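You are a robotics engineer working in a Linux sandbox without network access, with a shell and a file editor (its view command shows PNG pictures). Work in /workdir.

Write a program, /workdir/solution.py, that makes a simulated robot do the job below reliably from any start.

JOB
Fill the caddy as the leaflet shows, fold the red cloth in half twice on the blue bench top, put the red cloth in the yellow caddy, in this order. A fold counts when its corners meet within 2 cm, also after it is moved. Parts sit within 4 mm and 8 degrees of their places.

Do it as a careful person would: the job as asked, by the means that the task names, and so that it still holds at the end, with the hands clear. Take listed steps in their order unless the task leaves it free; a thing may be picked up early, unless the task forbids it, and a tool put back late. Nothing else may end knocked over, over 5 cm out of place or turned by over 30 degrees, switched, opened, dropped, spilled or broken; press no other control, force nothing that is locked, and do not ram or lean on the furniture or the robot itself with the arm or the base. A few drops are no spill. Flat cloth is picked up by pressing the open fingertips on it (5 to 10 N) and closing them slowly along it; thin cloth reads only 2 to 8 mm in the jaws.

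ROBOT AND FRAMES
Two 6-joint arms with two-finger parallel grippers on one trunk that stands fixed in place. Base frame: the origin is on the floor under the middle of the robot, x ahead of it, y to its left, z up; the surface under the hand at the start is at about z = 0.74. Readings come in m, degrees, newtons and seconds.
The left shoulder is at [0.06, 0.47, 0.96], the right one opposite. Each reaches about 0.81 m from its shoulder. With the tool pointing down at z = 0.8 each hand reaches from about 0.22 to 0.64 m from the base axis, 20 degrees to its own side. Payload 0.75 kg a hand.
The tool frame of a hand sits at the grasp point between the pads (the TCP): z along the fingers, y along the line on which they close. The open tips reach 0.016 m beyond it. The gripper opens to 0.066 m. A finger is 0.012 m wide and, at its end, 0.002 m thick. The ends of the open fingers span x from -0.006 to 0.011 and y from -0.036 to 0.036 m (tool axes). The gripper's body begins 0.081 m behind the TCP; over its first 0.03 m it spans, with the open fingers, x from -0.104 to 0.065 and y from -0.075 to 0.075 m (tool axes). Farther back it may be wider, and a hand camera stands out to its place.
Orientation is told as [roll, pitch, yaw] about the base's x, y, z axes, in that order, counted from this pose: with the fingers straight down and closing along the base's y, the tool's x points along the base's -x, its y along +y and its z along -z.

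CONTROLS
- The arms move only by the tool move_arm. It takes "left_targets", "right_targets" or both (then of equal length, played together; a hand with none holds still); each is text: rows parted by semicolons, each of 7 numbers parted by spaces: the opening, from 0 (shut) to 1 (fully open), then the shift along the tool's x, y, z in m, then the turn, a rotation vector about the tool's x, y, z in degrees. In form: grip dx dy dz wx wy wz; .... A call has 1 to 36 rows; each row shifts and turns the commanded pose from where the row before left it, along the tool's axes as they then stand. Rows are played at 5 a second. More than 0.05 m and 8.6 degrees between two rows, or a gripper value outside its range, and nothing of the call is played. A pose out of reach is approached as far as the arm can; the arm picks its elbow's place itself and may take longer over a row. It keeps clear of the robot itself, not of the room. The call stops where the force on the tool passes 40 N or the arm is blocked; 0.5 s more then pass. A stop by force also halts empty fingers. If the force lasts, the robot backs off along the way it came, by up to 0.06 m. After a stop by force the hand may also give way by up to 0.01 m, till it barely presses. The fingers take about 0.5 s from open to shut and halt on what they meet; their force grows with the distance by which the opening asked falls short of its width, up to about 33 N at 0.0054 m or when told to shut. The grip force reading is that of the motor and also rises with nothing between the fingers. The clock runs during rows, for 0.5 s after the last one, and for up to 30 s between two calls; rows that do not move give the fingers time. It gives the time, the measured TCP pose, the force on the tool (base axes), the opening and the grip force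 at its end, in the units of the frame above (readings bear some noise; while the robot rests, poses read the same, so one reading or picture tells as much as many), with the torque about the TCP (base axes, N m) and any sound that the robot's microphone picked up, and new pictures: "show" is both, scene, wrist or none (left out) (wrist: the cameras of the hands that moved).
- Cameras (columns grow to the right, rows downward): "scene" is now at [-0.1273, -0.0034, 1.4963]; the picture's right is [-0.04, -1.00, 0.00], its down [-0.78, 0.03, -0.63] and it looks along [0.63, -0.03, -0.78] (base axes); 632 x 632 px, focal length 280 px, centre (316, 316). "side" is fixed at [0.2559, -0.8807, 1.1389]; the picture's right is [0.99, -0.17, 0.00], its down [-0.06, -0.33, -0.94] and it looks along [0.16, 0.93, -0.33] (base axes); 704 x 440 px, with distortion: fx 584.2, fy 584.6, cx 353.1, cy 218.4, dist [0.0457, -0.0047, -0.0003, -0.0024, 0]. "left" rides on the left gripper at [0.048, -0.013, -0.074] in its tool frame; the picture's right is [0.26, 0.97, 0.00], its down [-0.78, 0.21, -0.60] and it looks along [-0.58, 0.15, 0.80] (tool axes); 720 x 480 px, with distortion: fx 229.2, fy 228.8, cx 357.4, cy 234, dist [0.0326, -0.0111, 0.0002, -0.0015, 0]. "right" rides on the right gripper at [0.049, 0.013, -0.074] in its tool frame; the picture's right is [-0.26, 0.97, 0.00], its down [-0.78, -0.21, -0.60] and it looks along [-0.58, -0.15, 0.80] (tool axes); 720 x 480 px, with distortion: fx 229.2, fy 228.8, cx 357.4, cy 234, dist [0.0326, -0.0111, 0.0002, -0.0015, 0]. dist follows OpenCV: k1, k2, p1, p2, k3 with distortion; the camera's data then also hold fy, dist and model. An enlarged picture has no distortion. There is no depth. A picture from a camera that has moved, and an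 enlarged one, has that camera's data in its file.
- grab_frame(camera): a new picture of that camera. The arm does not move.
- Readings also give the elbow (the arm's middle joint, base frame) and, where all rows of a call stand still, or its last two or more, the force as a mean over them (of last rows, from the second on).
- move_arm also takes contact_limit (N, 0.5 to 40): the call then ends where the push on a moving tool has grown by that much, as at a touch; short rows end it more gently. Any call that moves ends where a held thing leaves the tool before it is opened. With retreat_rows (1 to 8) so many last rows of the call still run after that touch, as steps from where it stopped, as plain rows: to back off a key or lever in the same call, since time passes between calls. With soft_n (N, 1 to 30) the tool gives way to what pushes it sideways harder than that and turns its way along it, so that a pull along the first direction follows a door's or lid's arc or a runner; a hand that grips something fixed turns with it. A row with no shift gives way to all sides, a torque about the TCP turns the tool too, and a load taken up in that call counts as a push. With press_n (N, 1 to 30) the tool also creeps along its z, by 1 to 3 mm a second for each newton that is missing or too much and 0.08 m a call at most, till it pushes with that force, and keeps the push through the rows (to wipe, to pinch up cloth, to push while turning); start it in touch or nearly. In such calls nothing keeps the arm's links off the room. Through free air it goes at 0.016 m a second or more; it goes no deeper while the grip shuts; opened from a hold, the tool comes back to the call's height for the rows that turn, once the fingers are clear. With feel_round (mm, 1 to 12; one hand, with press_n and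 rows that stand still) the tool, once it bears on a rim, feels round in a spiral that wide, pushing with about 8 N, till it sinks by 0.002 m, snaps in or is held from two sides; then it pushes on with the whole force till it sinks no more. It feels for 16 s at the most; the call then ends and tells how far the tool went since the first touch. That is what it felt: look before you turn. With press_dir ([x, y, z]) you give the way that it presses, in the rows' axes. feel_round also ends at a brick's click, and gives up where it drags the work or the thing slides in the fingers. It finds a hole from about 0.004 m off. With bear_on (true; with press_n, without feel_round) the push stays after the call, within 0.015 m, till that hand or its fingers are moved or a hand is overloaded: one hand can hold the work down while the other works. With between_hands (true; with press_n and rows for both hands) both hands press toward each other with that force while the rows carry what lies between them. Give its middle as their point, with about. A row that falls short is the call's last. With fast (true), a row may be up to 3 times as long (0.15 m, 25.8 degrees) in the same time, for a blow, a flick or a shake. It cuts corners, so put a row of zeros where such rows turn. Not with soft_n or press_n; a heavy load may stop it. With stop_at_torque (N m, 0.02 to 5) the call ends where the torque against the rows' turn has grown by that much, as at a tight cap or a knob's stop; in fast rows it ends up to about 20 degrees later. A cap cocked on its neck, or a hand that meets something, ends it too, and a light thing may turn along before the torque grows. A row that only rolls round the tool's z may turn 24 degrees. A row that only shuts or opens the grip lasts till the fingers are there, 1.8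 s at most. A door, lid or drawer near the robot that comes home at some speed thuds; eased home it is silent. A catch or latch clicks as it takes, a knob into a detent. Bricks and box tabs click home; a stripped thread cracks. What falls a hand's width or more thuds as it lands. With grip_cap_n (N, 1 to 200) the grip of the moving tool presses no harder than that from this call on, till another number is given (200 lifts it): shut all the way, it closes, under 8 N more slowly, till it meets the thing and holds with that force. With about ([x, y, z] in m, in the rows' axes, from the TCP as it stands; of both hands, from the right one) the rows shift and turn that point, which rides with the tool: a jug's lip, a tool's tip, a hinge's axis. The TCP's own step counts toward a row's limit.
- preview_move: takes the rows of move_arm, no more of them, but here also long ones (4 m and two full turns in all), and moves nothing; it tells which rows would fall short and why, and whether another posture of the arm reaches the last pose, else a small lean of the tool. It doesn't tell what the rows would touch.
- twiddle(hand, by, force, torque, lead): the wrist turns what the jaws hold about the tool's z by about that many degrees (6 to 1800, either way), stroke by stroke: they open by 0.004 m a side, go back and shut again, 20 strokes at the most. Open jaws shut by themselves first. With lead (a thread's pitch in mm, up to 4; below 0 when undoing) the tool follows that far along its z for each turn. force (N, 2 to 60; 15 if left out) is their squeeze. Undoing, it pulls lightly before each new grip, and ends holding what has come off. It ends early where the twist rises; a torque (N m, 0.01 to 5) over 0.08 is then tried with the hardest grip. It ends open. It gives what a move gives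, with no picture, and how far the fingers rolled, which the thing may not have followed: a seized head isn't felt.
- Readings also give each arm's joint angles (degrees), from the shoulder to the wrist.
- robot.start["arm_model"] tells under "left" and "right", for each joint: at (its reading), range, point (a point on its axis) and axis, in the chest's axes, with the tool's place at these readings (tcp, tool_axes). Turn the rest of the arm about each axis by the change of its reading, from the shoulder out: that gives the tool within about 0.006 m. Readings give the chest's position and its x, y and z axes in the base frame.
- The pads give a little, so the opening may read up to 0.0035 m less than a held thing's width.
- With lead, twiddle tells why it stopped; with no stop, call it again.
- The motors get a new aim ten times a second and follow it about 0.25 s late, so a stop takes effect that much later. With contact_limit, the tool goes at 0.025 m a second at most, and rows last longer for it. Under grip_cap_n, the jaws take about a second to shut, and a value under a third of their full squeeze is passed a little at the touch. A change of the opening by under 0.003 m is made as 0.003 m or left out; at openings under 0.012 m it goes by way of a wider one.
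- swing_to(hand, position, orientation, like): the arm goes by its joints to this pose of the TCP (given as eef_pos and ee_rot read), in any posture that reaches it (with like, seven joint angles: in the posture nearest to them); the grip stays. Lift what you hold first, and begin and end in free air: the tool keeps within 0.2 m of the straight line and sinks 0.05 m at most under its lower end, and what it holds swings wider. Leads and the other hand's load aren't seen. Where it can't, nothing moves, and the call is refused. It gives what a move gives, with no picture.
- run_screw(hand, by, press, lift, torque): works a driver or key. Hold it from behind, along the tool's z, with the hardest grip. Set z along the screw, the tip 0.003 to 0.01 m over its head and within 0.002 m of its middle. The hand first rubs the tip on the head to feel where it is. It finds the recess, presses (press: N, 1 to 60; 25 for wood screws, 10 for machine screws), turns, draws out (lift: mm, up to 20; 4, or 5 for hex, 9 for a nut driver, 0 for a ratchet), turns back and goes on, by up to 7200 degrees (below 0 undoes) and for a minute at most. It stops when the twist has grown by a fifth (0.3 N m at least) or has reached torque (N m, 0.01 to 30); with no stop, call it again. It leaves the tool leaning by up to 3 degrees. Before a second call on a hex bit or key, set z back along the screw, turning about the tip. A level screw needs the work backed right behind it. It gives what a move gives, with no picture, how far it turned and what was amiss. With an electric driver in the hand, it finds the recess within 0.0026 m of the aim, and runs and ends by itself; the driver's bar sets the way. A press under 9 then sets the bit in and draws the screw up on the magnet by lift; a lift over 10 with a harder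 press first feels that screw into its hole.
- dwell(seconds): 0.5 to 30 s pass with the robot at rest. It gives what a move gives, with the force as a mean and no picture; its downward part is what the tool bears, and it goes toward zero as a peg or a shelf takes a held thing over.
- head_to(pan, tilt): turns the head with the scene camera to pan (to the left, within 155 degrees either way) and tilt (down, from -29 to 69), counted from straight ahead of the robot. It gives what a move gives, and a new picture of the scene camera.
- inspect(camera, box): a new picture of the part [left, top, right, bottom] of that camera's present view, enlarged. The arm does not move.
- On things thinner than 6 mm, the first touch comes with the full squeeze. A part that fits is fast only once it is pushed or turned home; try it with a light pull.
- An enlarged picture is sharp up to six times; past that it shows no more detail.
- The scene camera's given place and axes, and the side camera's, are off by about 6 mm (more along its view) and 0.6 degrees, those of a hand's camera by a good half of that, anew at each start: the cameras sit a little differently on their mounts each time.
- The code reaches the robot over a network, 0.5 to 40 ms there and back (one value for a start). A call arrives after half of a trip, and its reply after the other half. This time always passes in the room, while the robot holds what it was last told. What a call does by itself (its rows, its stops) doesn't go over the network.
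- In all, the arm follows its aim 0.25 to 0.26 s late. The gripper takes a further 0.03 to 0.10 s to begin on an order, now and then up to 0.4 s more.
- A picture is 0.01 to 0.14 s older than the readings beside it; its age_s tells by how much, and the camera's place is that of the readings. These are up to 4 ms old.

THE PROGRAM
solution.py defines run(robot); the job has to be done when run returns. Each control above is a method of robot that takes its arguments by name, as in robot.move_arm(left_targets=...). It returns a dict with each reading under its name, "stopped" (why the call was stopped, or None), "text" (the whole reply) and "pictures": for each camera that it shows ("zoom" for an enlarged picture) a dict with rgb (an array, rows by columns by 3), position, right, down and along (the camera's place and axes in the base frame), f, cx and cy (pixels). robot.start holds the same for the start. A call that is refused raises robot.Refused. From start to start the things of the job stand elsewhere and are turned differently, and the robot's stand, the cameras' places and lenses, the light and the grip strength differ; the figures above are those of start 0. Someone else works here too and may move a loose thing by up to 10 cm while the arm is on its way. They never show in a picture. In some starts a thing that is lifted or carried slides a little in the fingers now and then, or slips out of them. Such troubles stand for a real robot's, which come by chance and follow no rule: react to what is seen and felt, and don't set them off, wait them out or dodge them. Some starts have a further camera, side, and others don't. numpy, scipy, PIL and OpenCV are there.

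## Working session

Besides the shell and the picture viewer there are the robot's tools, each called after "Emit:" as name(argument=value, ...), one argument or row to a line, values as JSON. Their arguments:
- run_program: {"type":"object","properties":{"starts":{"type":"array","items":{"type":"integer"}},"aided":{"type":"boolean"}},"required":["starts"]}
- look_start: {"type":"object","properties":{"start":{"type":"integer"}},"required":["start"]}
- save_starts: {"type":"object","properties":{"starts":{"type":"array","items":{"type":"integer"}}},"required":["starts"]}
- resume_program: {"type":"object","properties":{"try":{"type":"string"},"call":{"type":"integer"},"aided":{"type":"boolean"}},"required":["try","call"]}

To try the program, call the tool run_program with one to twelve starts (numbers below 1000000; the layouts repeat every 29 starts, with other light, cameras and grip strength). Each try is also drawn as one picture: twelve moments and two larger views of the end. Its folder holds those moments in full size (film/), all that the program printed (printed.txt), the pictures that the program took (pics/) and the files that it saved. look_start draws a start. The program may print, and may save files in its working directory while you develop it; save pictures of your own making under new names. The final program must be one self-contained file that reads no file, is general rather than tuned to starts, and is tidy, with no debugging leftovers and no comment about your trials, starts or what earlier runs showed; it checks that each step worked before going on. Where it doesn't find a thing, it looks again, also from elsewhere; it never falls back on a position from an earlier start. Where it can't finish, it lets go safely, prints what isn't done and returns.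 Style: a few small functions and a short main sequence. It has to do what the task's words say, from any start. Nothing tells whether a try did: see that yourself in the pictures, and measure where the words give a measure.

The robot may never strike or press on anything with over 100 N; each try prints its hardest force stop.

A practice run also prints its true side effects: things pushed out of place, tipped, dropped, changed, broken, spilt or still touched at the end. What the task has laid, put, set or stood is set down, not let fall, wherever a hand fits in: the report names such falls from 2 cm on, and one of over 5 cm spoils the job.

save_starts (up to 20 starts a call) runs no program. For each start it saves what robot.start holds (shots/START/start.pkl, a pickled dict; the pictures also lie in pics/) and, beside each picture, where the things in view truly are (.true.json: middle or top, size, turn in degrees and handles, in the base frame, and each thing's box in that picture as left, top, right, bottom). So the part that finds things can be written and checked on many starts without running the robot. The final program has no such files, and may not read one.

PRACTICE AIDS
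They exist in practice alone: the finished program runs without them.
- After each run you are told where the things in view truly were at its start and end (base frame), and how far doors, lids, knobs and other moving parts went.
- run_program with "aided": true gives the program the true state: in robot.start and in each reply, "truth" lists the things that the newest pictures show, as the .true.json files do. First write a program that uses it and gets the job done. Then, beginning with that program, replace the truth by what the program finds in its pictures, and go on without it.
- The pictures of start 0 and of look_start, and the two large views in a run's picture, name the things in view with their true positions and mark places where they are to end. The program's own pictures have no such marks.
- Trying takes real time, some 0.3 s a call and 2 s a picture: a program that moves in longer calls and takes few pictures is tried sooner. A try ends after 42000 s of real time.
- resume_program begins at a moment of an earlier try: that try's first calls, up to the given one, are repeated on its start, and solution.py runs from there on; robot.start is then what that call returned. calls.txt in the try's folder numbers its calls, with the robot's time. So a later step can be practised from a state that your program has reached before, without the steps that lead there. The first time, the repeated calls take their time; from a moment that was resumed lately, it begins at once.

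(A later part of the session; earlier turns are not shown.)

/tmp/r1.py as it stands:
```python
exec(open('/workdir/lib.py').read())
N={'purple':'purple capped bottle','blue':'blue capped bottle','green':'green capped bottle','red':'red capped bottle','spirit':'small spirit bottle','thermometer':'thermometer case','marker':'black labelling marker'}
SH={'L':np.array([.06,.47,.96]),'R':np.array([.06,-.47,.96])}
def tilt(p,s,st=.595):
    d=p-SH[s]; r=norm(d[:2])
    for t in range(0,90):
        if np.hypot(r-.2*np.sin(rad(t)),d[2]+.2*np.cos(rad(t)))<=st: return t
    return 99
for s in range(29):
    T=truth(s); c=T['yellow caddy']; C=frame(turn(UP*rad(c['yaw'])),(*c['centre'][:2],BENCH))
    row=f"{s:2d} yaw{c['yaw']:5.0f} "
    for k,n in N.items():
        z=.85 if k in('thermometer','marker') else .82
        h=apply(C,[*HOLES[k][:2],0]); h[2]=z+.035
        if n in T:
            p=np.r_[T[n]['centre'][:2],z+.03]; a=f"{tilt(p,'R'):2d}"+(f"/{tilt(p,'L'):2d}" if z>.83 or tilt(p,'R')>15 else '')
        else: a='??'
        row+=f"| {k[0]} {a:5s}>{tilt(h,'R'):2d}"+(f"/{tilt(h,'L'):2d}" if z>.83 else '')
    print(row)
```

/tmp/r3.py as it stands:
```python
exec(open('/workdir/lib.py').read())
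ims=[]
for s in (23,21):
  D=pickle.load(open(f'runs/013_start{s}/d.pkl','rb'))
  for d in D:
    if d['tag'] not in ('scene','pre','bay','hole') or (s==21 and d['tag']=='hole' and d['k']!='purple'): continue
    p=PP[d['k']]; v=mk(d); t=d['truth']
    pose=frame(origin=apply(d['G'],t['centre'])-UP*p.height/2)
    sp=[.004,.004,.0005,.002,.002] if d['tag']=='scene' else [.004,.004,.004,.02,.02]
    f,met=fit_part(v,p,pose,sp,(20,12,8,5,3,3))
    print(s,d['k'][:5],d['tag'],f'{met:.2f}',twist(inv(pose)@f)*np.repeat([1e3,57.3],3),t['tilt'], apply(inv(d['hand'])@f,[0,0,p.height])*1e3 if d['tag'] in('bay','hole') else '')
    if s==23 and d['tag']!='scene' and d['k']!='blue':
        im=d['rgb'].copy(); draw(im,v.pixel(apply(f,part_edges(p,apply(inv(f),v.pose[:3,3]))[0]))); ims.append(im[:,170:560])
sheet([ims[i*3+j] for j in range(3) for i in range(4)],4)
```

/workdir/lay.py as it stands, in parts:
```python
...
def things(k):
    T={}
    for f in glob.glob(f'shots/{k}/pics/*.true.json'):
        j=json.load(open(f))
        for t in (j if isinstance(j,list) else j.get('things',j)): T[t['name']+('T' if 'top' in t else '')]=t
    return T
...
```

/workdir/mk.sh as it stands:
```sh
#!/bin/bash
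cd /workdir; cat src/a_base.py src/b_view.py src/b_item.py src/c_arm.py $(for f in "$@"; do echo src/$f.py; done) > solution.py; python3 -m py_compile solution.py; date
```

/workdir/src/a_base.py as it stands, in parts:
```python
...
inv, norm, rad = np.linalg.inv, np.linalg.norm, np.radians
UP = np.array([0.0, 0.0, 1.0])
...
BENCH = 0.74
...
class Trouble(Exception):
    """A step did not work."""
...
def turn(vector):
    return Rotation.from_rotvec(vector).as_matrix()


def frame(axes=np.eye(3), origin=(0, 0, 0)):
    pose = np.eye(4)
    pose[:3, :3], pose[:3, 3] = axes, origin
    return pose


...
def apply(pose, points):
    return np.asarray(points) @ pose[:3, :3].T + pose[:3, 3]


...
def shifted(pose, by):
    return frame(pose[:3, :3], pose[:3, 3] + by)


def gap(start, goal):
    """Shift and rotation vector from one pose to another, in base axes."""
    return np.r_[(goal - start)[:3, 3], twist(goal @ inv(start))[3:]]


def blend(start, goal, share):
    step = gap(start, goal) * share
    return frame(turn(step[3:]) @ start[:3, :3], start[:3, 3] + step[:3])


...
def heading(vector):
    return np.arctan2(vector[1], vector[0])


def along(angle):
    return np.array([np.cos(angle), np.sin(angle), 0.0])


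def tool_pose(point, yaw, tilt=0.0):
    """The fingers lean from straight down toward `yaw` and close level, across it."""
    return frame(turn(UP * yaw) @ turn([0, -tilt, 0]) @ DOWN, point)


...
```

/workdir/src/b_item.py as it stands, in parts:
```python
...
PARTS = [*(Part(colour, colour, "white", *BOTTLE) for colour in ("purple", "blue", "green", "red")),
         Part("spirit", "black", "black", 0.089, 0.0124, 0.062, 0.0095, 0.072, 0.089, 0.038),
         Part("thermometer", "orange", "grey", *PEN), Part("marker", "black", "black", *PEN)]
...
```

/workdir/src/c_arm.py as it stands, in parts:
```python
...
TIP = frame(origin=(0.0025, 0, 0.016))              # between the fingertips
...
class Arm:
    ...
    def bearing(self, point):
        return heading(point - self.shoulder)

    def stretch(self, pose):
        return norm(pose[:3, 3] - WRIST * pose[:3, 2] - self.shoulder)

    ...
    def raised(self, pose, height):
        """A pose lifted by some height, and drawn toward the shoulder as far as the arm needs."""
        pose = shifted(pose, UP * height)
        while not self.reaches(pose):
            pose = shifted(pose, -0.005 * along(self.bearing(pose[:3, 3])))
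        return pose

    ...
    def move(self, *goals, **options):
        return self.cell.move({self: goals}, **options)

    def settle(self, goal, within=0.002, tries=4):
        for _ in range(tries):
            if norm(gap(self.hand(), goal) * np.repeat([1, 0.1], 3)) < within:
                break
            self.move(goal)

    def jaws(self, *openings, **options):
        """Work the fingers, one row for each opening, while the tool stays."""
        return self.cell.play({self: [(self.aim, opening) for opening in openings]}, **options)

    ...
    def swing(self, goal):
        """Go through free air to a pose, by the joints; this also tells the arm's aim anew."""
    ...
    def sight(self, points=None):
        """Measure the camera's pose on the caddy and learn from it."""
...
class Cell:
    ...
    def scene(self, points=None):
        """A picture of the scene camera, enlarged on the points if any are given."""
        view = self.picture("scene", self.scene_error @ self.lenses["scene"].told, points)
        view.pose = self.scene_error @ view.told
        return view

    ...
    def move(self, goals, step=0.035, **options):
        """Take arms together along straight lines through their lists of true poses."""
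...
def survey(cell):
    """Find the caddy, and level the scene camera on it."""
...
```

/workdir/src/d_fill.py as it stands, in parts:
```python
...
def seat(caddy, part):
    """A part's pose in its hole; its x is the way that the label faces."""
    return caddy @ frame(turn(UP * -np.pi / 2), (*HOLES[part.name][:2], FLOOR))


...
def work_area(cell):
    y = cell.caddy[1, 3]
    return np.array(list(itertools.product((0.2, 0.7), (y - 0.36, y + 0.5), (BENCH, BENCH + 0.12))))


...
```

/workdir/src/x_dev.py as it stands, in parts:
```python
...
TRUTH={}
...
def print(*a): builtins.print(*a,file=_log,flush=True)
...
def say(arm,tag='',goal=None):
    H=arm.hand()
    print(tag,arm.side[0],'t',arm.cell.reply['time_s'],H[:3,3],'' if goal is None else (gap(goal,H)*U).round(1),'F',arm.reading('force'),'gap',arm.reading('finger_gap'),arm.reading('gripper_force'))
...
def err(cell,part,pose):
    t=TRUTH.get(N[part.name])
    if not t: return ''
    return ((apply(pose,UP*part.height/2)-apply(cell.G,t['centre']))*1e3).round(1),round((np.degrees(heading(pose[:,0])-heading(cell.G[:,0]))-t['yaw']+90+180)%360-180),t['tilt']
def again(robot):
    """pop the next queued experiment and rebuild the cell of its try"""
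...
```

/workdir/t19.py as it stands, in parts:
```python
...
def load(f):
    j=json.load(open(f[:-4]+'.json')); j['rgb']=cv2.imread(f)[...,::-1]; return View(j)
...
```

```bash
cd /workdir; cat src/d_fill.py src/e11.py src/e24.py; sed -n '/^EX,EY/,/^@guarded/p' runs/062_start23/solution.py; cat queue.txt; cat m5.py
```

```text
# ---------------------------------------------------------------- filling the caddy

CARRY = 0.135                       # how far a part is lifted to pass over the others


def corners_round(part, pose, margin):
    reach = part.radius + margin
    return apply(pose, list(itertools.product((-reach, reach), (-reach, reach), (-0.01, part.height + 0.005))))


def seat(caddy, part):
    """A part's pose in its hole; its x is the way that the label faces."""
    return caddy @ frame(turn(UP * -np.pi / 2), (*HOLES[part.name][:2], FLOOR))


def grasp(part, foot, yaw, tilt):
    return tool_pose(foot + UP * part.grip, yaw, tilt)


def work_area(cell):
    y = cell.caddy[1, 3]
    return np.array(list(itertools.product((0.2, 0.7), (y - 0.36, y + 0.5), (BENCH, BENCH + 0.12))))


def overview(cell):
    """A scene picture of the work area; if the caddy has been moved, it is found anew."""
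    for arm in cell.arms:
        arm.park()
    view, corners = cell.scene(work_area(cell)), caddy_corners(cell.caddy)
    eye, _, met = fit_caddy(view, cell.caddy, (0.003, 0.005))
    keep('over',view,cell.right,PARTS[0],T=dict(TRUTH),G=getattr(cell,'G',None)) #DEV
    print('over',met.sum(),np.abs(view.pixel(corners, eye) - view.pixel(corners)).max().round(1)) #DEV
    if met.sum() < 80 or np.abs(view.pixel(corners, eye) - view.pixel(corners)).max() > 3:
        survey(cell)
        view = cell.scene(work_area(cell))
    return view


def seated(cell, part):
    """Whether a part's cap shows where it belongs."""
    goal = seat(cell.caddy, part)
    view = cell.scene(corners_round(part, goal, 0.03))
    cover = coverage(view, colours(view) == part.cap, goal[None],
                     np.linspace(part.cap_foot + 0.003, part.height, 5), np.linspace(-0.6, 0.6, 5) * part.cap_radius)
    print('seated',part.name,cover,err(cell,part,goal)) #DEV
    return cover[0] > 0.3


def lookouts(cell, view):
    """Pictures to search in, each with its camera: the scene's, then the hands' from above."""
    yield view, cell.scene
    for arm, y in ((cell.right, cell.caddy[1, 3]), (cell.left, cell.caddy[1, 3] + 0.35)):
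        point = np.array([0.3, np.clip(y, arm.shoulder[1] - 0.4, arm.shoulder[1] + 0.4), 1.1])
        arm.swing(tool_pose(point, 0, rad(15)))
        yield arm.look(work_area(cell)), arm.look
        arm.park()


def locate(cell, view, part):
    """A part's pose, and whether the way that its label faces is known."""
    for view, camera in lookouts(cell, view):
        for score, pose in find_part(view, part):
            close = camera(corners_round(part, pose, 0.03))
            standing = pose[2, 2] > 0.5
            pose, share = fit_part(close, part, pose, (0.012, 0.012, 0.003, 0.003, 0.003) if standing else
                                   (0.008, 0.008, 0.012, 0.1, 0.1))
            keep('cand',close,cell.right,part,fit=pose,G=getattr(cell,'G',None)) #DEV
            print('cand',part.name,round(score,2),round(share,2),standing,pose[:3,3]) #DEV
            if share > 0.47 and not standing:
                raise Trouble(f"the {part.name} is lying")
            if share > 0.47:
                way = label_heading(close, part, pose[:3, 3]) if part.label else 0
                hidden = heading(pose[:3, 3] - close.pose[:3, 3])
                return frame(turn(UP * (hidden if way is None else way)), pose[:3, 3]), way is not None
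    raise Trouble(f"the {part.name} isn't in view")


def awkwardness(arm, part, foot, yaw, tilt):
    """How awkward it is to hold a standing part in this way; inf if the arm can't."""
    pose = grasp(part, foot, yaw, tilt)
    swerve, stretch = np.arccos(np.cos(yaw - arm.bearing(foot))), arm.stretch(shifted(pose, UP * 0.04))
    if swerve > rad(160) - 2 * tilt * (tilt > rad(20)) or stretch > STRETCH:
        return np.inf
    to_eye = unit(((pose @ arm.mount)[:3, 3] - foot)[:2])
    ways = [(seat(arm.cell.caddy, other)[:3, 3] - foot)[:2] for other in PARTS[:PARTS.index(part)]]
    hidden = any(norm(way) < 0.055 and unit(way) @ to_eye > 0.7 for way in ways)
    return tilt + swerve * (0.05 + tilt) + 10 * max(0, stretch - 0.555) + hidden * (0.1 if part.label else 1)


def plan(arm, part, pose, goal, tilts, slack):
    """The least awkward way to take a part and set it down within `slack` of the goal's turn:
    (awkwardness, tilt, yaw to take, yaw to set down)."""
    yaws, spin = rad(np.arange(0, 360, 10)), heading(goal[:, 0]) - heading(pose[:, 0])
    amiss = np.where(np.cos(yaws[:, None] - yaws) < np.cos(slack) - 1e-6, np.inf, 0)
    ways = []
    for tilt in rad(tilts):
        taking, setting = (np.array([awkwardness(arm, part, at[:3, 3], yaw + more, tilt) for yaw in yaws])
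                           for at, more in ((pose, 0), (goal, spin)))
        costs = taking[:, None] + setting + amiss
        i, j = np.unravel_index(costs.argmin(), costs.shape)
        ways.append((costs[i, j], tilt, yaws[i], yaws[j] + spin))
    return min(ways)


def free_spots(cell, view):
    """Points of the bench and of the caddy's bay with nothing near them."""
    tones = colours(view)
    bench = np.array(list(itertools.product(np.arange(0.28, 0.56, 0.02), np.arange(-0.7, 0.3, 0.02), [BENCH])))
    bay = apply(cell.caddy, list(itertools.product((-0.09, -0.06, -0.03), (-0.08, -0.04, 0, 0.04, 0.08), [FLOOR])))
    round_them = [along(angle) * reach for angle in rad(np.arange(0, 360, 20)) for reach in (0.01, 0.022, 0.034)]
    return np.concatenate([spots[sample(np.float32(tones == colour), view.pixel(spots[:, None] + round_them)).min(1) > 0.5]
                           for spots, colour in ((bench, "bench"), (bay, "yellow"))])


def choose_move(cell, spots, part, pose, known):
    """Arm, goal and way: into the hole if that can be done, else to a better place on the bench."""
    goal, foot = seat(cell.caddy, part), pose[:3, 3]
    for arm in (cell.right, cell.left) * known:
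        way = plan(arm, part, pose, goal, range(0, 31, 5), 0 if part.label else np.pi)
        if way[0] < np.inf and (arm is cell.right or arm.stretch(grasp(part, goal[:3, 3], way[3], way[1])) < 0.56):
            return arm, goal, way
    top = UP * (part.grip + 0.04)
    arm = min(cell.arms, key=lambda arm: arm.least_tilt(foot + top) + (arm is cell.left) * 0.1)
    leans = np.array([(max(arm.least_tilt(at + top) for at in (foot, spot)), cell.right.least_tilt(spot + top)) for spot in spots])
    costs = leans.sum(1) + np.abs(norm(spots - cell.right.shoulder, axis=1) - 0.47) + 0.2 * norm(spots - foot, axis=1)
    for i in np.argsort(costs)[:np.isfinite(costs).sum()]:
        goal = frame(turn(UP * heading(cell.lenses["scene"].told[:3, 3] - spots[i])), spots[i])
        way = plan(arm, part, pose, goal, np.degrees(leans[i, 0]) + np.arange(0, 7, 2), np.pi if known else 1)
        if way[0] < np.inf:
            return arm, goal, way
    raise Trouble(f"no arm can move the {part.name}")


def take(arm, part, pose, yaw, tilt):
    """Grip a standing part by its cap and lift it."""
    hover = grasp(part, pose[:3, 3], yaw, tilt) @ frame(origin=(0, 0, -0.055))
    arm.swing(arm.raised(hover, 0.06))
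    arm.grip = 2 * part.cap_radius / 0.066 + 0.33
    arm.move(hover)
    view = arm.look(corners_round(part, pose, 0.025))
    seen, share = fit_part(view, part, pose, (0.015, 0.015, 0.009, 0.02, 0.02))
    keep('take',view,arm,part,fit=seen,guess=pose) #DEV
    print('take',part.name,arm.side,round(share,2),(gap(pose,seen)*U).round(1)) #DEV
    if share < 0.45:
        raise Trouble(f"the {part.name} is no longer there")
    goal = grasp(part, seen[:3, 3] + (seen[:3, 2] - UP) * part.grip, yaw, tilt)
    arm.move(goal @ frame(origin=(0, 0, -0.012)), step=0.02)
    arm.settle(goal, 0.0025, 3)
    arm.jaws(0, 0, grip_cap_n=25)
    say(arm,'shut',goal) #DEV
    if not 2 * part.cap_radius - 0.005 < arm.reading("finger_gap") < 2 * part.radius + 0.004:
        raise Trouble(f"the fingers missed the {part.name}")
    hand = arm.hand()
    arm.held = inv(hand) @ frame(pose[:3, :3], seen[:3, 3])
    arm.move(shifted(hand, UP * 0.034), arm.raised(hand, CARRY), step=0.015)


def sight_held(arm, part, sightings, points=()):
    """Measure how the part lies in the fingers, in a picture that also holds the points.
    Reflections and edges behind it can mislead, so the sighting nearest to the others counts."""
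    hand = arm.hand()
    view = arm.look([*corners_round(part, hand @ arm.held, 0.02), *points])
    pose, share = fit_part(view, part, hand @ arm.held, (0.004, 0.004, 0.004, 0.03, 0.03))
    slid, more = fit_part(view, part, hand @ arm.held, (0.008, 0.008, 0.015, 0.25, 0.25))
    print('held',round(share,2),round(more,2),(twist(inv(hand@arm.held)@pose)*U).round(1),(twist(inv(hand@arm.held)@slid)*U).round(1),'foot',(apply(inv(hand),pose[:3,3])*1e3).round(1)) #DEV
    keep('held',view,arm,part,fit=pose,guess=hand@arm.held) #DEV
    if max(share, more) < 0.45:
        raise Trouble(f"the {part.name} isn't seen in the fingers")
    if more > share + 0.12:
        sightings.clear()
        pose = slid
    sightings.insert(0, inv(hand) @ pose)
    arm.held = min(sightings, key=lambda held: sum(norm((held - other)[:3, 3]) for other in sightings))
    return view


def sight_hole(arm, part, sightings):
    """Look at the held part over the caddy. Gives its seat, as the arm would go to it."""
    caddy = arm.cell.caddy
    view = sight_held(arm, part, sightings, corners_round(part, seat(caddy, part), 0.04)[::2] + UP * RIM)
    eye, _, met = fit_caddy(view, caddy)
    print('hole',met.sum(),(gap(view.pose,eye)*U).round(1)) #DEV
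    if met.sum() < 40:
        raise Trouble(f"the hole for the {part.name} isn't in sight")
    return seat(view.pose @ inv(eye) @ caddy, part)


def upright(arm, goal, yaw):
    """The tool's pose, at about that yaw, that stands the held part on the goal."""
    pose = goal @ inv(arm.held)
    return goal @ frame(turn(UP * (yaw + np.pi / 2 - heading(pose[:, 1])))) @ inv(arm.held)


def lower(arm, goal, mouth):
    """Lower the held part's foot to the goal, or till it meets something; it is brought dead on line
    at the height of the hole's mouth. Gives the height that is left."""
    lagging, foot = 0, (arm.hand() @ arm.held)[:3, 3]
    for _ in range(40):
        miss, height = goal[:3, 3] - foot, foot[2] - goal[2, 3]
        if height < 0.001 or lagging > 0.0045:
            break
        inside = height < mouth - 0.005
        off_line = 0 < height - mouth < 0.005 and norm(miss[:2]) > 0.0006 and lagging < 0.002
        drop = min(height, 0.005) if inside else 0 if off_line else 0.002
        due = foot + arm.creep(arm.held[:3, 3], np.r_[miss[:2] * (0 if inside else 0.8), -drop])
        foot = (arm.hand() @ arm.held)[:3, 3]
        lagging = max(0, 0.9 * lagging + foot[2] - due[2])
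        print('  low',((foot-goal[:3,3])*1e3).round(1),drop,round(lagging*1e3,1),arm.reading('force')) #DEV
    return foot[2] - goal[2, 3]


def let_go(arm):
    """Open a little and withdraw."""
    arm.jaws(*(np.linspace(0.003, 0.011, 3) + min(arm.reading("finger_gap"), 0.055)) / 0.066)
    arm.held, hand = None, arm.hand()
    arm.move(arm.raised(hand, 0.035), arm.raised(hand, 0.09), step=0.015)


def insert(arm, part, yaw):
    """Put the held part into its hole."""
    goal, mouth = seat(arm.cell.caddy, part), RIM - FLOOR
    arm.carry(arm.raised(upright(arm, goal, yaw), CARRY))
    for attempt in range(4):
        sightings = [arm.held]
        for height in (0.055, 0.035 - 0.004 * attempt, 0.012):
            arm.move(arm.raised(upright(arm, goal, yaw), mouth + height), step=0.015)
            goal = sight_hole(arm, part, sightings)
        left = lower(arm, goal, mouth)
        print('left',part.name,round(left*1e3,1)) #DEV
        if left < 0.012:
            return let_go(arm)
        arm.move(arm.raised(arm.hand(), 0.03), step=0.01)
    raise Trouble(f"the {part.name} doesn't go into its hole")


def stand(arm, part, goal, yaw):
    """Stand the held part on the bench."""
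    arm.carry(arm.raised(upright(arm, goal, yaw), CARRY))
    sightings = [arm.held]
    for height in (0.05, 0.025):
        arm.move(arm.raised(upright(arm, goal, yaw), height), step=0.015)
        with contextlib.suppress(Trouble):
            sight_held(arm, part, sightings)
    arm.move(shifted(upright(arm, goal, yaw), UP * 0.014), step=0.015)
    lower(arm, shifted(goal, UP * -0.02), -1)
    let_go(arm)


def recover(arm, part, spots):
    """After a mishap: stand what the hand still holds on a free spot, and withdraw."""
    hand = arm.hand()
    if arm.held is None or arm.reading("finger_gap") < 0.008:
        return let_go(arm)
    arm.move(arm.raised(hand, 0.034), arm.raised(hand, 0.08), step=0.015)
    for spot in sorted(spots, key=lambda spot: norm(spot - hand[:3, 3])):
        if arm.reaches(shifted(upright(arm, frame(origin=spot), arm.bearing(spot)), UP * 0.04)):
            return stand(arm, part, frame(origin=spot), arm.bearing(spot))
    raise Trouble(f"there is no place to put the {part.name} down")


def stow(cell, part):
    """Bring a part into its hole, by way of the bench where it has to be turned or handed over."""
    view = overview(cell)
    for _ in range(7):
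        spots, (pose, known) = free_spots(cell, view), locate(cell, view, part)
        print('loc',part.name,pose[:3,3],known,err(cell,part,pose)) #DEV
        arm, goal, (_, tilt, yaw, end_yaw) = choose_move(cell, spots, part, pose, known)
        print('plan',arm.side,goal[:3,3],np.degrees([tilt,yaw,end_yaw]).round()) #DEV
        direct = np.allclose(goal, seat(cell.caddy, part))
        try:
            take(arm, part, pose, yaw, tilt)
            insert(arm, part, end_yaw) if direct else stand(arm, part, goal, end_yaw)
        except Trouble as trouble:
            print(f"{trouble}; trying again")
            recover(arm, part, spots)
        view = overview(cell)
        if direct and seated(cell, part):
            return
    raise Trouble(f"the {part.name} isn't in its hole")


def fill(cell):
    for part in PARTS:
        stow(cell, part)


@guarded
def run(robot):
    cell=Cell(robot); _note(robot.start); survey(cell)
    if TRUTH: cell.G=to_scene(cell)
    for a in cell.arms: calibrate(a); a.park()
    fill(cell)
@guarded
def run(robot):
    cell,k=begin(robot); L,R=cell.arms; rho=0
    way,kw={12:(-1,dict()),16:(-1,dict()),22:(-1,dict()),19:(1,dict()),21:(1,dict()),23:(1,dict())}[k]; print(way,kw)
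    o=first(cell,(.39,.21),rho,way=way); save(cell)
    o=flip8(cell,o,way,**kw)
EX,EY=np.eye(3)[:2]
def intool(cell,arm,tag=''): print(tag,'corners in tool',(apply(inv(arm.hand()@TIP),own(cell))*1e3).round().astype(int).tolist(),arm.reading('finger_gap'),arm.reading('gripper_force'))
def to_edge(cell,o,brink,over=.04,x=.36,n=4):
    L=cell.left; M,X,Y=strip(o); E=edge(o,M,-X); E[2]=BENCH; inset=.065
    P=tip_pose(E+X*inset+UP*.005,heading(X)); hover(L,P,o)
    L.press(P,n); Q=tip_pose((x,brink+over-inset,BENCH+.005),-np.pi/2)
    L.move(shifted(Q,-EY*.08),Q,step=.015); say(L,'end',Q); cloth(cell,'end')
    cell.play({L:[(shifted(L.aim,UP*.02),1),(shifted(L.aim,UP*.04),1)]}); L.move(L.raised(Q,.1))
def face_grip(cell,x,brink,roll=45,psi=45,out=.016):
    L=cell.left; across=tip_pose((0,0,0),rad(psi),0,-rad(roll))[:3,1]*-1
    def pose(y,z,w): return tip_pose(np.array([x,brink+y,BENCH+z])+across*w/2,rad(psi),0,-rad(roll))
    L.carry(pose(.055,.06,.066)); L.move(pose(.055,-.028,.066),step=.02); L.look(); L.move(pose(out,-.028,.066),step=.015); L.settle(pose(out,-.028,.066)); say(L,'under',pose(out,-.028,.066)); L.look()
    ws=np.linspace(.066,.016,9)[1:]; zs=np.linspace(-.028,.002,9)[1:]
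    squeeze(cell,{L:list(zip(L.aims([pose(out,z,w) for z,w in zip(zs,ws)]),ws/.066))}); L.look()
    squeeze(cell,{L:[(L.aim,0),(L.aim,0)]}); firm(cell,[L]); say(L,'shut'); L.look(); cloth(cell,'shut'); intool(cell,L)
def raise_it(cell,at=(.4,0,1.1),lean=60):
    L=cell.left; p=tip(L); T=L.hand()@TIP
    H=tip_pose(p+[0,-.09,.25],0,rad(lean))@TIP
    L.move(*[frame(blend(T,H,w)[:3,:3],p+[0,-y,z])@inv(TIP) for y,z,w in ((0,.04,.1),(.02,.1,.4),(.05,.17,.8),(.09,.25,1))],step=.02)
    cloth(cell,'hang'); intool(cell,L)
    cell.cbox=np.array(at)+np.array([[0,.2,.08],[0,-.2,-.26],[.05,0,.1]])
    P=tip_pose(at,-np.pi/2,rad(lean)); L.carry(P); L.settle(P); cloth(cell,'shown'); intool(cell,L)
def hand_over(cell,lean=35,depth=.03):
    L,R=cell.arms; T=L.hand()@TIP; C=own(cell).mean(0); C[0]=T[0,3]
    P=tip_pose(C,np.pi/2,rad(lean))@frame(origin=(0,0,depth)); print('tips apart',((P@TIP)[:3,3]-T[:3,3])*1e3)
    R.swing(P@frame(origin=(0,0,-.1))); R.jaws(1); R.look(); R.move(P@frame(origin=(0,0,-.04))); R.look(); R.move(P,step=.015); R.settle(P); say(R,'there',P); R.look(); cloth(cell,'there')
    squeeze(cell,{R:[(R.aim,x) for x in (.8,.6,.4,.2,0,0)]}); firm(cell,[R]); say(R,'shut',P); R.look(); cloth(cell,'both')
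    squeeze(cell,{L:[(L.aim,x) for x in (.2,.4,.6)]}); L.move(L.hand()@frame(origin=(0,0,-.05)),step=.015); L.move(L.hand()@frame(origin=(0,0,-.07))); L.park(); cloth(cell,'handed'); rel(cell,'handed')
    intool(cell,R)
def edge_test(cell,o,a=.055):
    brink=apply(cell.G,[.4,.005+.615,.74])[1]; L=cell.left
    cell.lenses['scene']=View(cell.call('head_to',pan=30,tilt=50)['pictures']['scene']); cell.cbox=np.array([[.25,.72,.7],[.55,.35,.74],[.45,.6,1.0],[.25,.35,.74]])
    to_edge(cell,o,brink); cloth(cell,'slid'); rel(cell,'slid')
    face_grip(cell,own(cell)[:,0].mean()-a,brink); raise_it(cell); hand_over(cell); save(cell)
@guarded
[('042_start23',dict(state='040_start23',f='edge_test')),
]
import sys,glob,cv2,numpy as np
# m5.py height cols kinds run... : all pictures of these kinds, wrapped
h=int(sys.argv[1]); n=int(sys.argv[2]); ims=[]
for r in sys.argv[4:]:
  for d in sorted(glob.glob(f'runs/{r}*')):
    row=[]
    for f in sorted(glob.glob(d+'/pics/*.png')):
        if f.split('_')[-1][:-4] in sys.argv[3].split(',') and not f.split('/')[-1].startswith('000'):
            im=cv2.imread(f); w=im.shape[1]; 
            if w>im.shape[0]: im=im[40:340,210:510]
            im=cv2.resize(im,(h,h),interpolation=cv2.INTER_AREA); t=d[5:8]+':'+f.split('/')[-1][:3]
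            cv2.putText(im,t,(3,14),0,0.45,(0,0,0),3); cv2.putText(im,t,(3,14),0,0.45,(0,255,255),1); row.append(im)
    ims+=row+[np.zeros((h,h,3),np.uint8)]*(-len(row)%n)
cv2.imwrite('v/a.png',np.vstack([np.hstack(ims[i:i+n]) for i in range(0,len(ims),n)]))
```

```bash
cd /workdir; cat lay.py; ls shots | tr '\n' ' '; python3 - <<'E'
import json,glob
t=json.load(open(glob.glob('shots/23/pics/*scene.true.json')[0]))
for o in (t if isinstance(t,list) else t.get('things',t)): print(o)
E
```

```text
import json,glob,numpy as np,cv2
def things(k):
    T={}
    for f in glob.glob(f'shots/{k}/pics/*.true.json'):
        j=json.load(open(f))
        for t in (j if isinstance(j,list) else j.get('things',j)): T[t['name']+('T' if 'top' in t else '')]=t
    return T
if __name__=='__main__':
  ims=[]
  for k in range(29):
    T=things(k); S=300; im=np.full((int(.75*S),int(1.3*S),3),255,np.uint8)
    px=lambda p:(int((0.55-p[1])*S),int((0.85-p[0])*S))
    def rect(c,sz,yaw,col,fill=-1):
        a=np.radians(yaw); R=np.array([[np.cos(a),-np.sin(a)],[np.sin(a),np.cos(a)]]); P=[px(np.array(c[:2])+R@(np.array(s)*sz[:2])/2) for s in ((1,1),(1,-1),(-1,-1),(-1,1))]
        cv2.fillPoly(im,[np.array(P)],col)
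    b=T['blue bench topT']; rect(b['top'],np.array(b['size']),b['yaw'],(240,220,200))
    c=T['yellow caddy']; rect(c['centre'],np.array(c['size']),c['yaw'],(0,100,140)); d=T['yellow caddyT']; rect(d['top'],np.array(d['size']),d['yaw'],(60,220,240))
    for n in ('pen stand','leaflet'):
        if n in T: rect(T[n]['centre'],np.array(T[n]['size']),T[n]['yaw'],(120,120,120))
    cv2.fillPoly(im,[np.array([px(p) for p in T['red cloth']['own_corners']])],(120,120,240))
    for y in (.47,-.47): cv2.circle(im,px((.06,y)),int(.588*S),(0,160,0),1)
    cv2.putText(im,str(k),(3,18),0,.6,(0,0,0),2); ims.append(im)
    print(k,c['centre'][:2],c['yaw'],end=' | ')
  ims+=[ims[0]*0]
  cv2.imwrite('v/a.png',np.vstack([np.hstack(ims[i:i+5]) for i in range(0,30,5)]))
0 1 10 11 12 13 14 15 16 17 18 19 2 20 21 22 23 24 25 26 27 28 29 3 30 31 32 33 34 35 36 37 38 39 4 5 6 7 8 9 {'name': 'red capped bottle', 'centre': [0.268, -0.536, 0.782], 'size': [0.035, 0.035, 0.085], 'yaw': 158.0, 'tilt': 0, 'foot_top_z': [0.74, 0.825], 'box': [510, 371, 540, 397]}
{'name': 'green capped bottle', 'centre': [0.476, -0.12, 0.782], 'size': [0.035, 0.035, 0.085], 'yaw': 154.0, 'tilt': 0, 'foot_top_z': [0.74, 0.825], 'box': [351, 303, 365, 329]}
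{'name': 'blue capped bottle', 'centre': [0.276, -0.342, 0.782], 'size': [0.035, 0.035, 0.085], 'yaw': -62.0, 'tilt': 0, 'foot_top_z': [0.74, 0.825], 'box': [437, 365, 460, 391]}
{'name': 'purple capped bottle', 'centre': [0.237, -0.421, 0.782], 'size': [0.035, 0.035, 0.085], 'yaw': -87.0, 'tilt': 0, 'foot_top_z': [0.74, 0.825], 'box': [470, 380, 497, 406]}
{'name': 'small spirit bottle', 'centre': [0.385, -0.136, 0.785], 'size': [0.025, 0.025, 0.089], 'yaw': 146.0, 'tilt': 0, 'foot_top_z': [0.74, 0.829], 'box': [359, 328, 371, 353]}
{'name': 'thermometer case', 'centre': [0.615, -0.082, 0.807], 'size': [0.016, 0.016, 0.125], 'yaw': -71.0, 'tilt': 0, 'foot_top_z': [0.745, 0.87], 'box': [343, 261, 349, 275]}
{'name': 'black labelling marker', 'centre': [0.599, -0.037, 0.807], 'size': [0.016, 0.016, 0.125], 'yaw': -71.0, 'tilt': 0, 'foot_top_z': [0.745, 0.87]}
{'name': 'red cloth', 'centre': [0.385, 0.134, 0.741], 'corners': [[0.534, -0.055, 0.741], [0.526, 0.327, 0.741], [0.227, 0.329, 0.741], [0.236, -0.053, 0.742]], 'top_z': 0.743, 'own_corners': [[0.227, 0.329, 0.741], [0.236, -0.053, 0.742], [0.534, -0.055, 0.741], [0.526, 0.327, 0.741]], 'lies_open': 1.0, 'box': [189, 306, 338, 397]}
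{'name': 'blue bench top', 'top': [0.56, 0.005, 0.74], 'size': [1.23, 0.7], 'yaw': -90.0}
{'name': 'yellow caddy', 'top': [0.453, -0.36, 0.745], 'size': [0.196, 0.24], 'yaw': 12.0}
{'name': 'pen stand', 'centre': [0.607, -0.06, 0.755], 'size': [0.09, 0.044, 0.03], 'yaw': -71.0, 'tilt': 0, 'foot_top_z': [0.74, 0.77], 'box': [322, 283, 352, 299]}
{'name': 'yellow caddy', 'centre': [0.48, -0.354, 0.757], 'size': [0.26, 0.248, 0.034], 'yaw': 12.0, 'tilt': 0, 'foot_top_z': [0.74, 0.774], 'box': [381, 284, 495, 368]}
{'name': 'leaflet', 'centre': [0.773, 0.085, 0.873], 'size': [0.42, 0.193, 0.265], 'yaw': -90.0, 'tilt': 0, 'foot_top_z': [0.74, 1.005], 'box': [229, 181, 362, 277]}
```

```bash
cd /workdir; python3 lay.py; echo; python3 - <<'E'
from lay import *
for k in range(29):
    T=things(k); b=T['blue bench topT']; c=T['yellow caddy']; p=T['pen stand']; l=T['leaflet']
    print(k,'bench',b['top'][:2],'caddy',c['centre'][:2],c['yaw'],'stand',p['centre'][:2],p['yaw'],'leaf',l['centre'][:2],l['size'][:2],l['yaw'])
E
```

```text
0 [0.455, -0.2] -90.0 | 1 [0.51, -0.227] -163.0 | 2 [0.509, -0.284] 104.0 | 3 [0.534, -0.249] 125.0 | 4 [0.44, -0.045] -177.0 | 5 [0.511, -0.257] 81.0 | 6 [0.56, -0.494] 119.0 | 7 [0.455, -0.35] -90.0 | 8 [0.557, -0.21] -130.0 | 9 [0.496, -0.358] 179.0 | 10 [0.455, -0.2] -90.0 | 11 [0.471, -0.299] 110.0 | 12 [0.474, -0.45] 75.0 | 13 [0.505, -0.15] -90.0 | 14 [0.455, -0.3] -90.0 | 15 [0.487, -0.394] 52.0 | 16 [0.507, -0.344] -121.0 | 17 [0.455, -0.2] -90.0 | 18 [0.51, -0.259] 139.0 | 19 [0.481, -0.324] -172.0 | 20 [0.539, -0.256] 178.0 | 21 [0.447, -0.406] 91.0 | 22 [0.526, -0.317] 172.0 | 23 [0.48, -0.354] 12.0 | 24 [0.483, -0.216] 166.0 | 25 [0.455, -0.2] -90.0 | 26 [0.473, -0.22] 0.0 | 27 [0.488, -0.237] 166.0 | 28 [0.565, -0.34] -178.0 | Traceback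 (most recent call last):
  File "<stdin>", line 3, in <module>
KeyError: 'leaflet'
```

View /workdir/v/a.png

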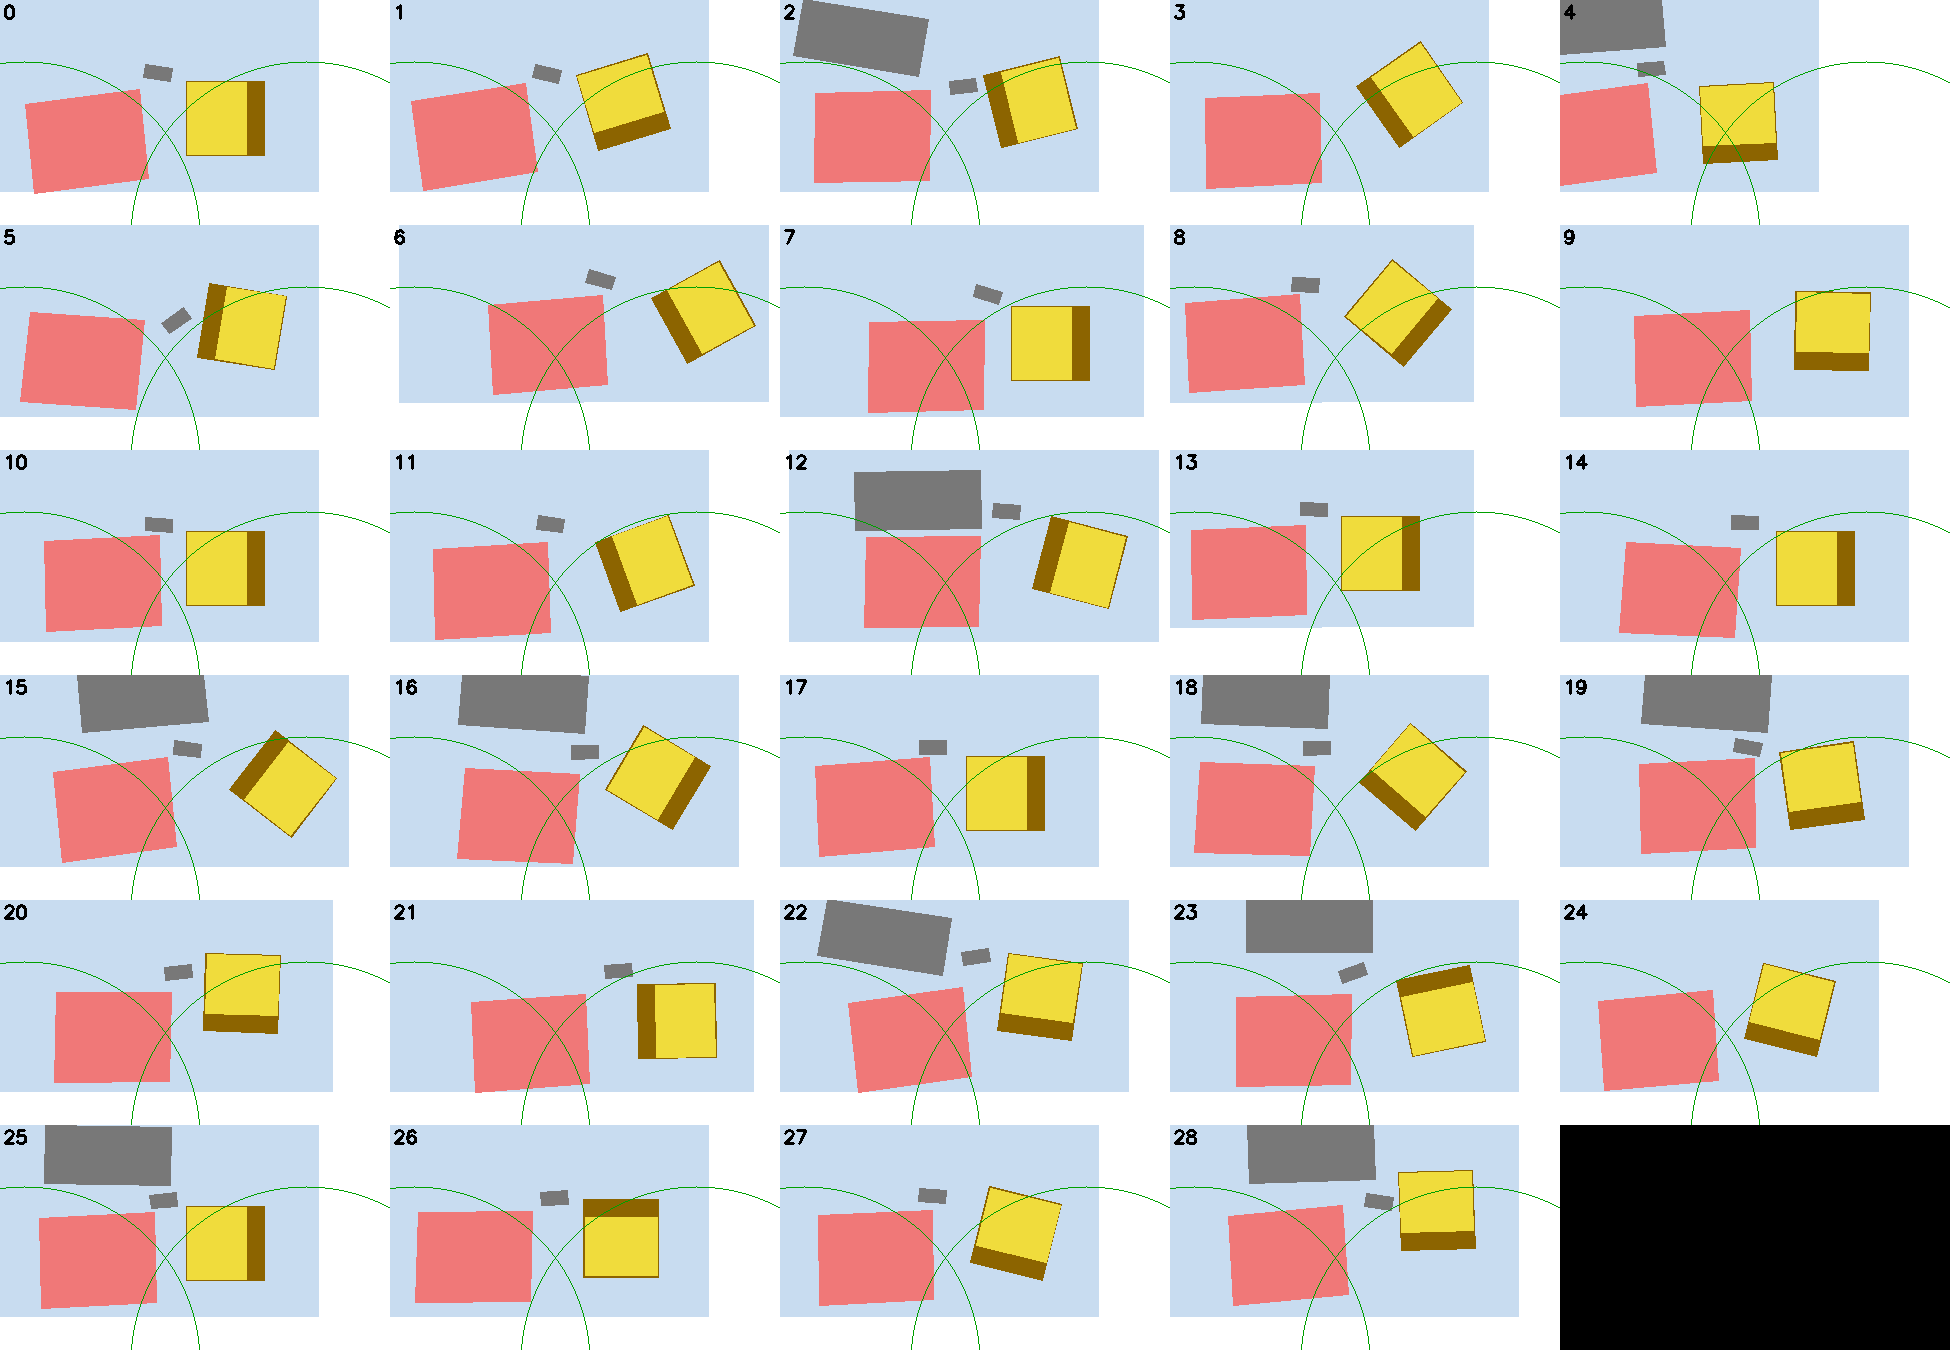

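```bash
cd /workdir; grep -h "rel\|done" runs/043_start23/log.txt runs/042_start23/log.txt | cut -c1-220; tail -n 30 runs/051_start23/log.txt | cut -c1-200; sed -n '528,540p' runs/051_start23/calls.txt | cut -c1-150; cat src/r1.py src/r3.py
```

```text
slid rel [[0, 0, 0], [-4, -10, 0], [2, -14, 3], [8, -12, -2]] SPREAD 15 open 0.27
hang rel [[0, 0, 0], [-9, 9, 2], [-109, -24, 58], [-84, -40, 27]] SPREAD 126 open 0.1
laid rel [[0, 0, 0], [66, 107, -5], [-31, 2, 3], [-24, 24, 22]] SPREAD 143 open 0.26
in rel [[0, 0, 0], [66, 105, -5], [-31, 1, 3], [-24, 24, 21]] SPREAD 142 open 0.27
2done cloth [[302, 433, 3], [298, 423, 3], [303, 419, 6], [310, 422, 1]] 0.761 0.28
2 rel [[0, 0, 0], [-4, -10, 0], [1, -14, 3], [8, -11, -2]] SPREAD 14 open 0.28
  low [-4.5  3.3 36.5] 0.002 0.0 [-0.2, 0.1, 1.0]
  low [-4.8  2.  33.9] 0.002 0.0 [2.1, -0.6, 2.5]
  low [-2.1  2.3 33.7] 0.002 1.0 [1.1, 0.7, 3.4]
  low [-1.3  1.3 31.4] 0.002 0.6 [0.5, 1.9, 5.4]
  low [-2.2  1.1 29.6] 0.002 0.7 [0.5, 0.9, 5.5]
  low [-1.3 -0.5 28.6] 0.002 1.3 [1.1, 0.3, 4.8]
  low [-1.4 -0.6 28.4] 0.002 2.5 [0.8, 1.4, 5.2]
  low [ 0.3 -0.1 26.6] 0.002 1.9 [1.2, -1.8, 5.0]
  low [-0.5  1.6 25.9] 0.002 3.1 [2.6, -0.5, 5.0]
  low [-0.7  0.9 23.5] 0.002 2.7 [0.4, 0.4, 5.6]
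  low [-1.6  0.7 21.9] 0.002 2.8 [-0.1, -1.8, 3.8]
  low [-1.3  1.  21.7] 0.002 4.0 [-2.7, -2.9, 9.6]
  low [-0.2  1.6 21.6] 0.002 5.4 [-2.7, -1.6, 11.6]
over 167 1.3
cand marker 0.34 0.28 True [ 0.54  -0.233  0.74 ]
cand marker 0.29 0.83 False [ 0.476 -0.134  0.764]
Traceback (most recent call last):
  File "solution.py", line 1054, in run
    try: f(robot)
         ~^^^^^^^
  File "solution.py", line 1248, in run
    for p in PARTS[4:]: stow(cell,p)
                        ~~~~^^^^^^^^
  File "solution.py", line 998, in stow
    spots, (pose, known) = free_spots(cell, view), locate(cell, view, part)
                                                   ~~~~~~^^^^^^^^^^^^^^^^^^
  File "solution.py", line 803, in locate
    raise Trouble(f"the {part.name} is lying")
<run_path>.Trouble: the marker is lying

528 596.0 s move_arm
529 596.8 s move_arm
530 597.7 s move_arm
531 598.4 s move_arm
532 599.6 s move_arm
533 601.5 s move_arm
534 603.5 s swing_to
535 603.5 s inspect
536 603.7 s inspect
537 604.0 s inspect
538 606.2 s inspect
539 608.9 s swing_to
540 609.8 s move_arm
@guarded
def run(robot):
    cell,kw=again(robot); cell.cbox=np.array([[.25,.44,.74],[.55,-.04,.74],[.5,.44,.8],[.25,-.04,.74]])
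    roll_over(cell,see(cell),**kw)
@guarded
def run(robot):
    cell,kw=again(robot)
    for a in cell.arms: a.grip=1
    for p in PARTS[4:]: stow(cell,p)
    save(cell)
```

```bash
cd /workdir; cat > src/e_haul.py <<'E'
# ---------------------------------------------------------------- sliding the caddy

def tip_pose(point, yaw, tilt=0.0, roll=0.0):
    """The tool's pose with its fingertips at a point, rolled about the level line along `yaw`."""
    return frame(turn(along(yaw) * roll) @ tool_pose(point, yaw, tilt)[:3, :3], point) @ inv(TIP)


WALL_GRIPS = [tip_pose((x, y, 0.012 + 0.008 * abs(np.sin(tilt))), yaw, tilt)    # in the caddy's frame; none leans over the parts
              for x, y, yaws, tilts in [(-0.128, y, (90, -90), (0, 15, 30)) for y in (-0.07, 0, 0.07)]
              + [(x, y, (0,), (0, 15, 30)) for x in (-0.085, -0.04) for y in (-0.122, 0.122)]
              + [(-0.075, y, (180,), (0,)) for y in (-0.122, 0.122)]
              for yaw in rad(yaws) for tilt in rad(tilts)]


def stretch_of(arm, grip, path):
    """For how many of the caddy's poses the arm can keep a grip, and how easily."""
    hands = [caddy @ grip for caddy in path]
    spins = np.unwrap([(heading(hand[:, 1]) - arm.bearing(hand[:3, 3]) + np.pi / 2) % (2 * np.pi) - np.pi for hand in hands])
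    fine = [0.25 < arm.stretch(hand) < 0.575 and abs(spin) < rad(150) and min(hand[0, 3], apply(hand, [0, 0, -0.1])[0]) > 0.29
            for hand, spin in zip(hands, spins)]
    return (fine + [False]).index(False), -grip[2, 2] + 0.5 * -grip[0, 3]


def haul(cell, stops):
    """Slide the caddy by its wall through some poses, with as few new grips as may be."""
    arm = cell.right
    for _ in range(6):
        path = [cell.caddy]
        for stop in stops:
            count = 1 + int(norm(gap(path[-1], stop) / np.repeat([0.02, rad(6)], 3)))
            path += [blend(path[-1], stop, (i + 1) / count) for i in range(count)]
        grip = max(WALL_GRIPS, key=lambda grip: stretch_of(arm, grip, path))
        path = path[:stretch_of(arm, grip, path)[0]]
        print('haul',len(path),grip[:3,3],np.degrees([heading(grip[:,1])-np.pi/2,np.arccos(-grip[2,2])]).round()) #DEV
        hand = cell.caddy @ grip
        arm.swing(arm.raised(hand, 0.16))
        arm.jaws(0.33)
        arm.sight()
        arm.move(arm.raised(hand, 0.04))
        arm.settle(shifted(hand, UP * 0.025), 0.003)
        arm.move(hand, step=0.01)
        arm.jaws(0, 0, grip_cap_n=200)
        say(arm,'wall',hand) #DEV
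        for part in np.array_split(np.arange(1,len(path)),3): #DEV
            arm.move(*(path[i] @ grip for i in part)); say(arm,'hauled',path[part[-1]]@grip); cell.scene(work_area(cell)); caddy_truth(cell,path[part[-1]]) #DEV
        arm.jaws(0.2, 0.3)
        arm.move(arm.raised(arm.hand(), 0.04), arm.raised(arm.hand(), 0.14), step=0.02)
        survey(cell); caddy_truth(cell,cell.caddy)
        stops = [stop for stop in stops[:-1] if not any(np.allclose(stop, pose) for pose in path)] + stops[-1:]
        if norm(gap(cell.caddy, stops[-1]) / np.repeat([0.02, rad(10)], 3)) < 1:
            return
    raise Trouble("the caddy doesn't slide to its place")


def caddy_truth(cell,pose): #DEV
    t=TRUTH['yellow caddy']; T=cell.G@frame(turn(UP*rad(t['yaw'])),(*t['centre'][:2],BENCH)) #DEV
    print('caddy',t['centre'],t['yaw'],t['tilt'],(gap(pose,T)*U).round(1),[(p.name[:2],np.r_[err(cell,p,seat(T,p))[0][:2],err(cell,p,seat(T,p))[1]].round().astype(int).tolist()) for p in PARTS[:6]]) #DEV
def flat(x,y,yaw): return frame(turn(UP*rad(yaw)),(x,y,BENCH)) #DEV
def haul_test(cell): #DEV
    home=cell.caddy; caddy_truth(cell,home) #DEV
    haul(cell,[flat(.41,-.35,12),flat(.41,-.35,100),flat(.41,-.35,178),flat(.5,-.35,178)]) #DEV
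    haul(cell,[flat(.41,-.35,178),flat(.41,-.35,90),flat(.41,-.35,0),flat(.42,-.1,0)]) #DEV
E
cat > src/r4.py <<'E'
@guarded
def run(robot):
    cell,kw=again(robot)
    for a in cell.arms: a.grip=1
    globals()[kw.pop('f')](cell,**kw)
E
echo "[('051_start23',dict(state='043_start23',f='haul_test'))]" > queue.txt; rm -f q/*; ./mk.sh d_fill x_dev x_cloth e_haul r4
```

```text
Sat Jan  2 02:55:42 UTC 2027
```

Emit:
resume_program(
  try="051_start23",
  call=534,
  aided=true,
)

```text
start 23: the program ran to its end; ended at 605 s after 1 calls; force stops 0; side effects: none; picture: runs/065_start23/film.png
truly, at the start (base frame, m): red capped bottle middle [0.268, -0.536, 0.782], turned 158.0 degrees; green capped bottle middle [0.476, -0.12, 0.782], turned 154.0 degrees; blue capped bottle middle [0.276, -0.342, 0.782], turned -62.0 degrees; purple capped bottle middle [0.237, -0.421, 0.782], turned -87.0 degrees; small spirit bottle middle [0.385, -0.136, 0.785], turned 146.0 degrees; thermometer case middle [0.615, -0.082, 0.807], turned -71.0 degrees; black labelling marker middle [0.599, -0.037, 0.807], turned -71.0 degrees; red cloth middle [0.385, 0.134, 0.741], its own corners [[0.227, 0.329, 0.741], [0.236, -0.053, 0.742], [0.534, -0.055, 0.741], [0.526, 0.327, 0.741]], 100% lying open; blue bench top top [0.56, 0.005, 0.74], turned -90.0 degrees; yellow caddy top [0.453, -0.36, 0.745], turned 12.0 degrees; pen stand middle [0.607, -0.06, 0.755], turned -71.0 degrees; yellow caddy middle [0.48, -0.354, 0.757], turned 12.0 degrees; leaflet middle [0.773, 0.085, 0.873], turned -90.0 degrees
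truly, at the end (base frame, m): red capped bottle middle [0.597, -0.43, 0.787], turned 13.0 degrees; green capped bottle middle [0.588, -0.384, 0.787], turned 12.0 degrees; blue capped bottle middle [0.578, -0.338, 0.787], turned 11.0 degrees; purple capped bottle middle [0.569, -0.292, 0.787], turned 12.0 degrees; small spirit bottle middle [0.561, -0.256, 0.789], turned 12.0 degrees; thermometer case middle [0.538, -0.231, 0.807], turned -70.0 degrees; black labelling marker middle [0.599, -0.037, 0.807], turned -71.0 degrees; red cloth middle [0.327, 0.131, 0.744], its own corners [[0.26, 0.233, 0.743], [0.256, 0.223, 0.743], [0.262, 0.219, 0.746], [0.268, 0.221, 0.741]], 27% lying open; blue bench top top [0.56, 0.005, 0.74], turned -90.0 degrees; yellow caddy top [0.452, -0.36, 0.745], turned 12.0 degrees
```

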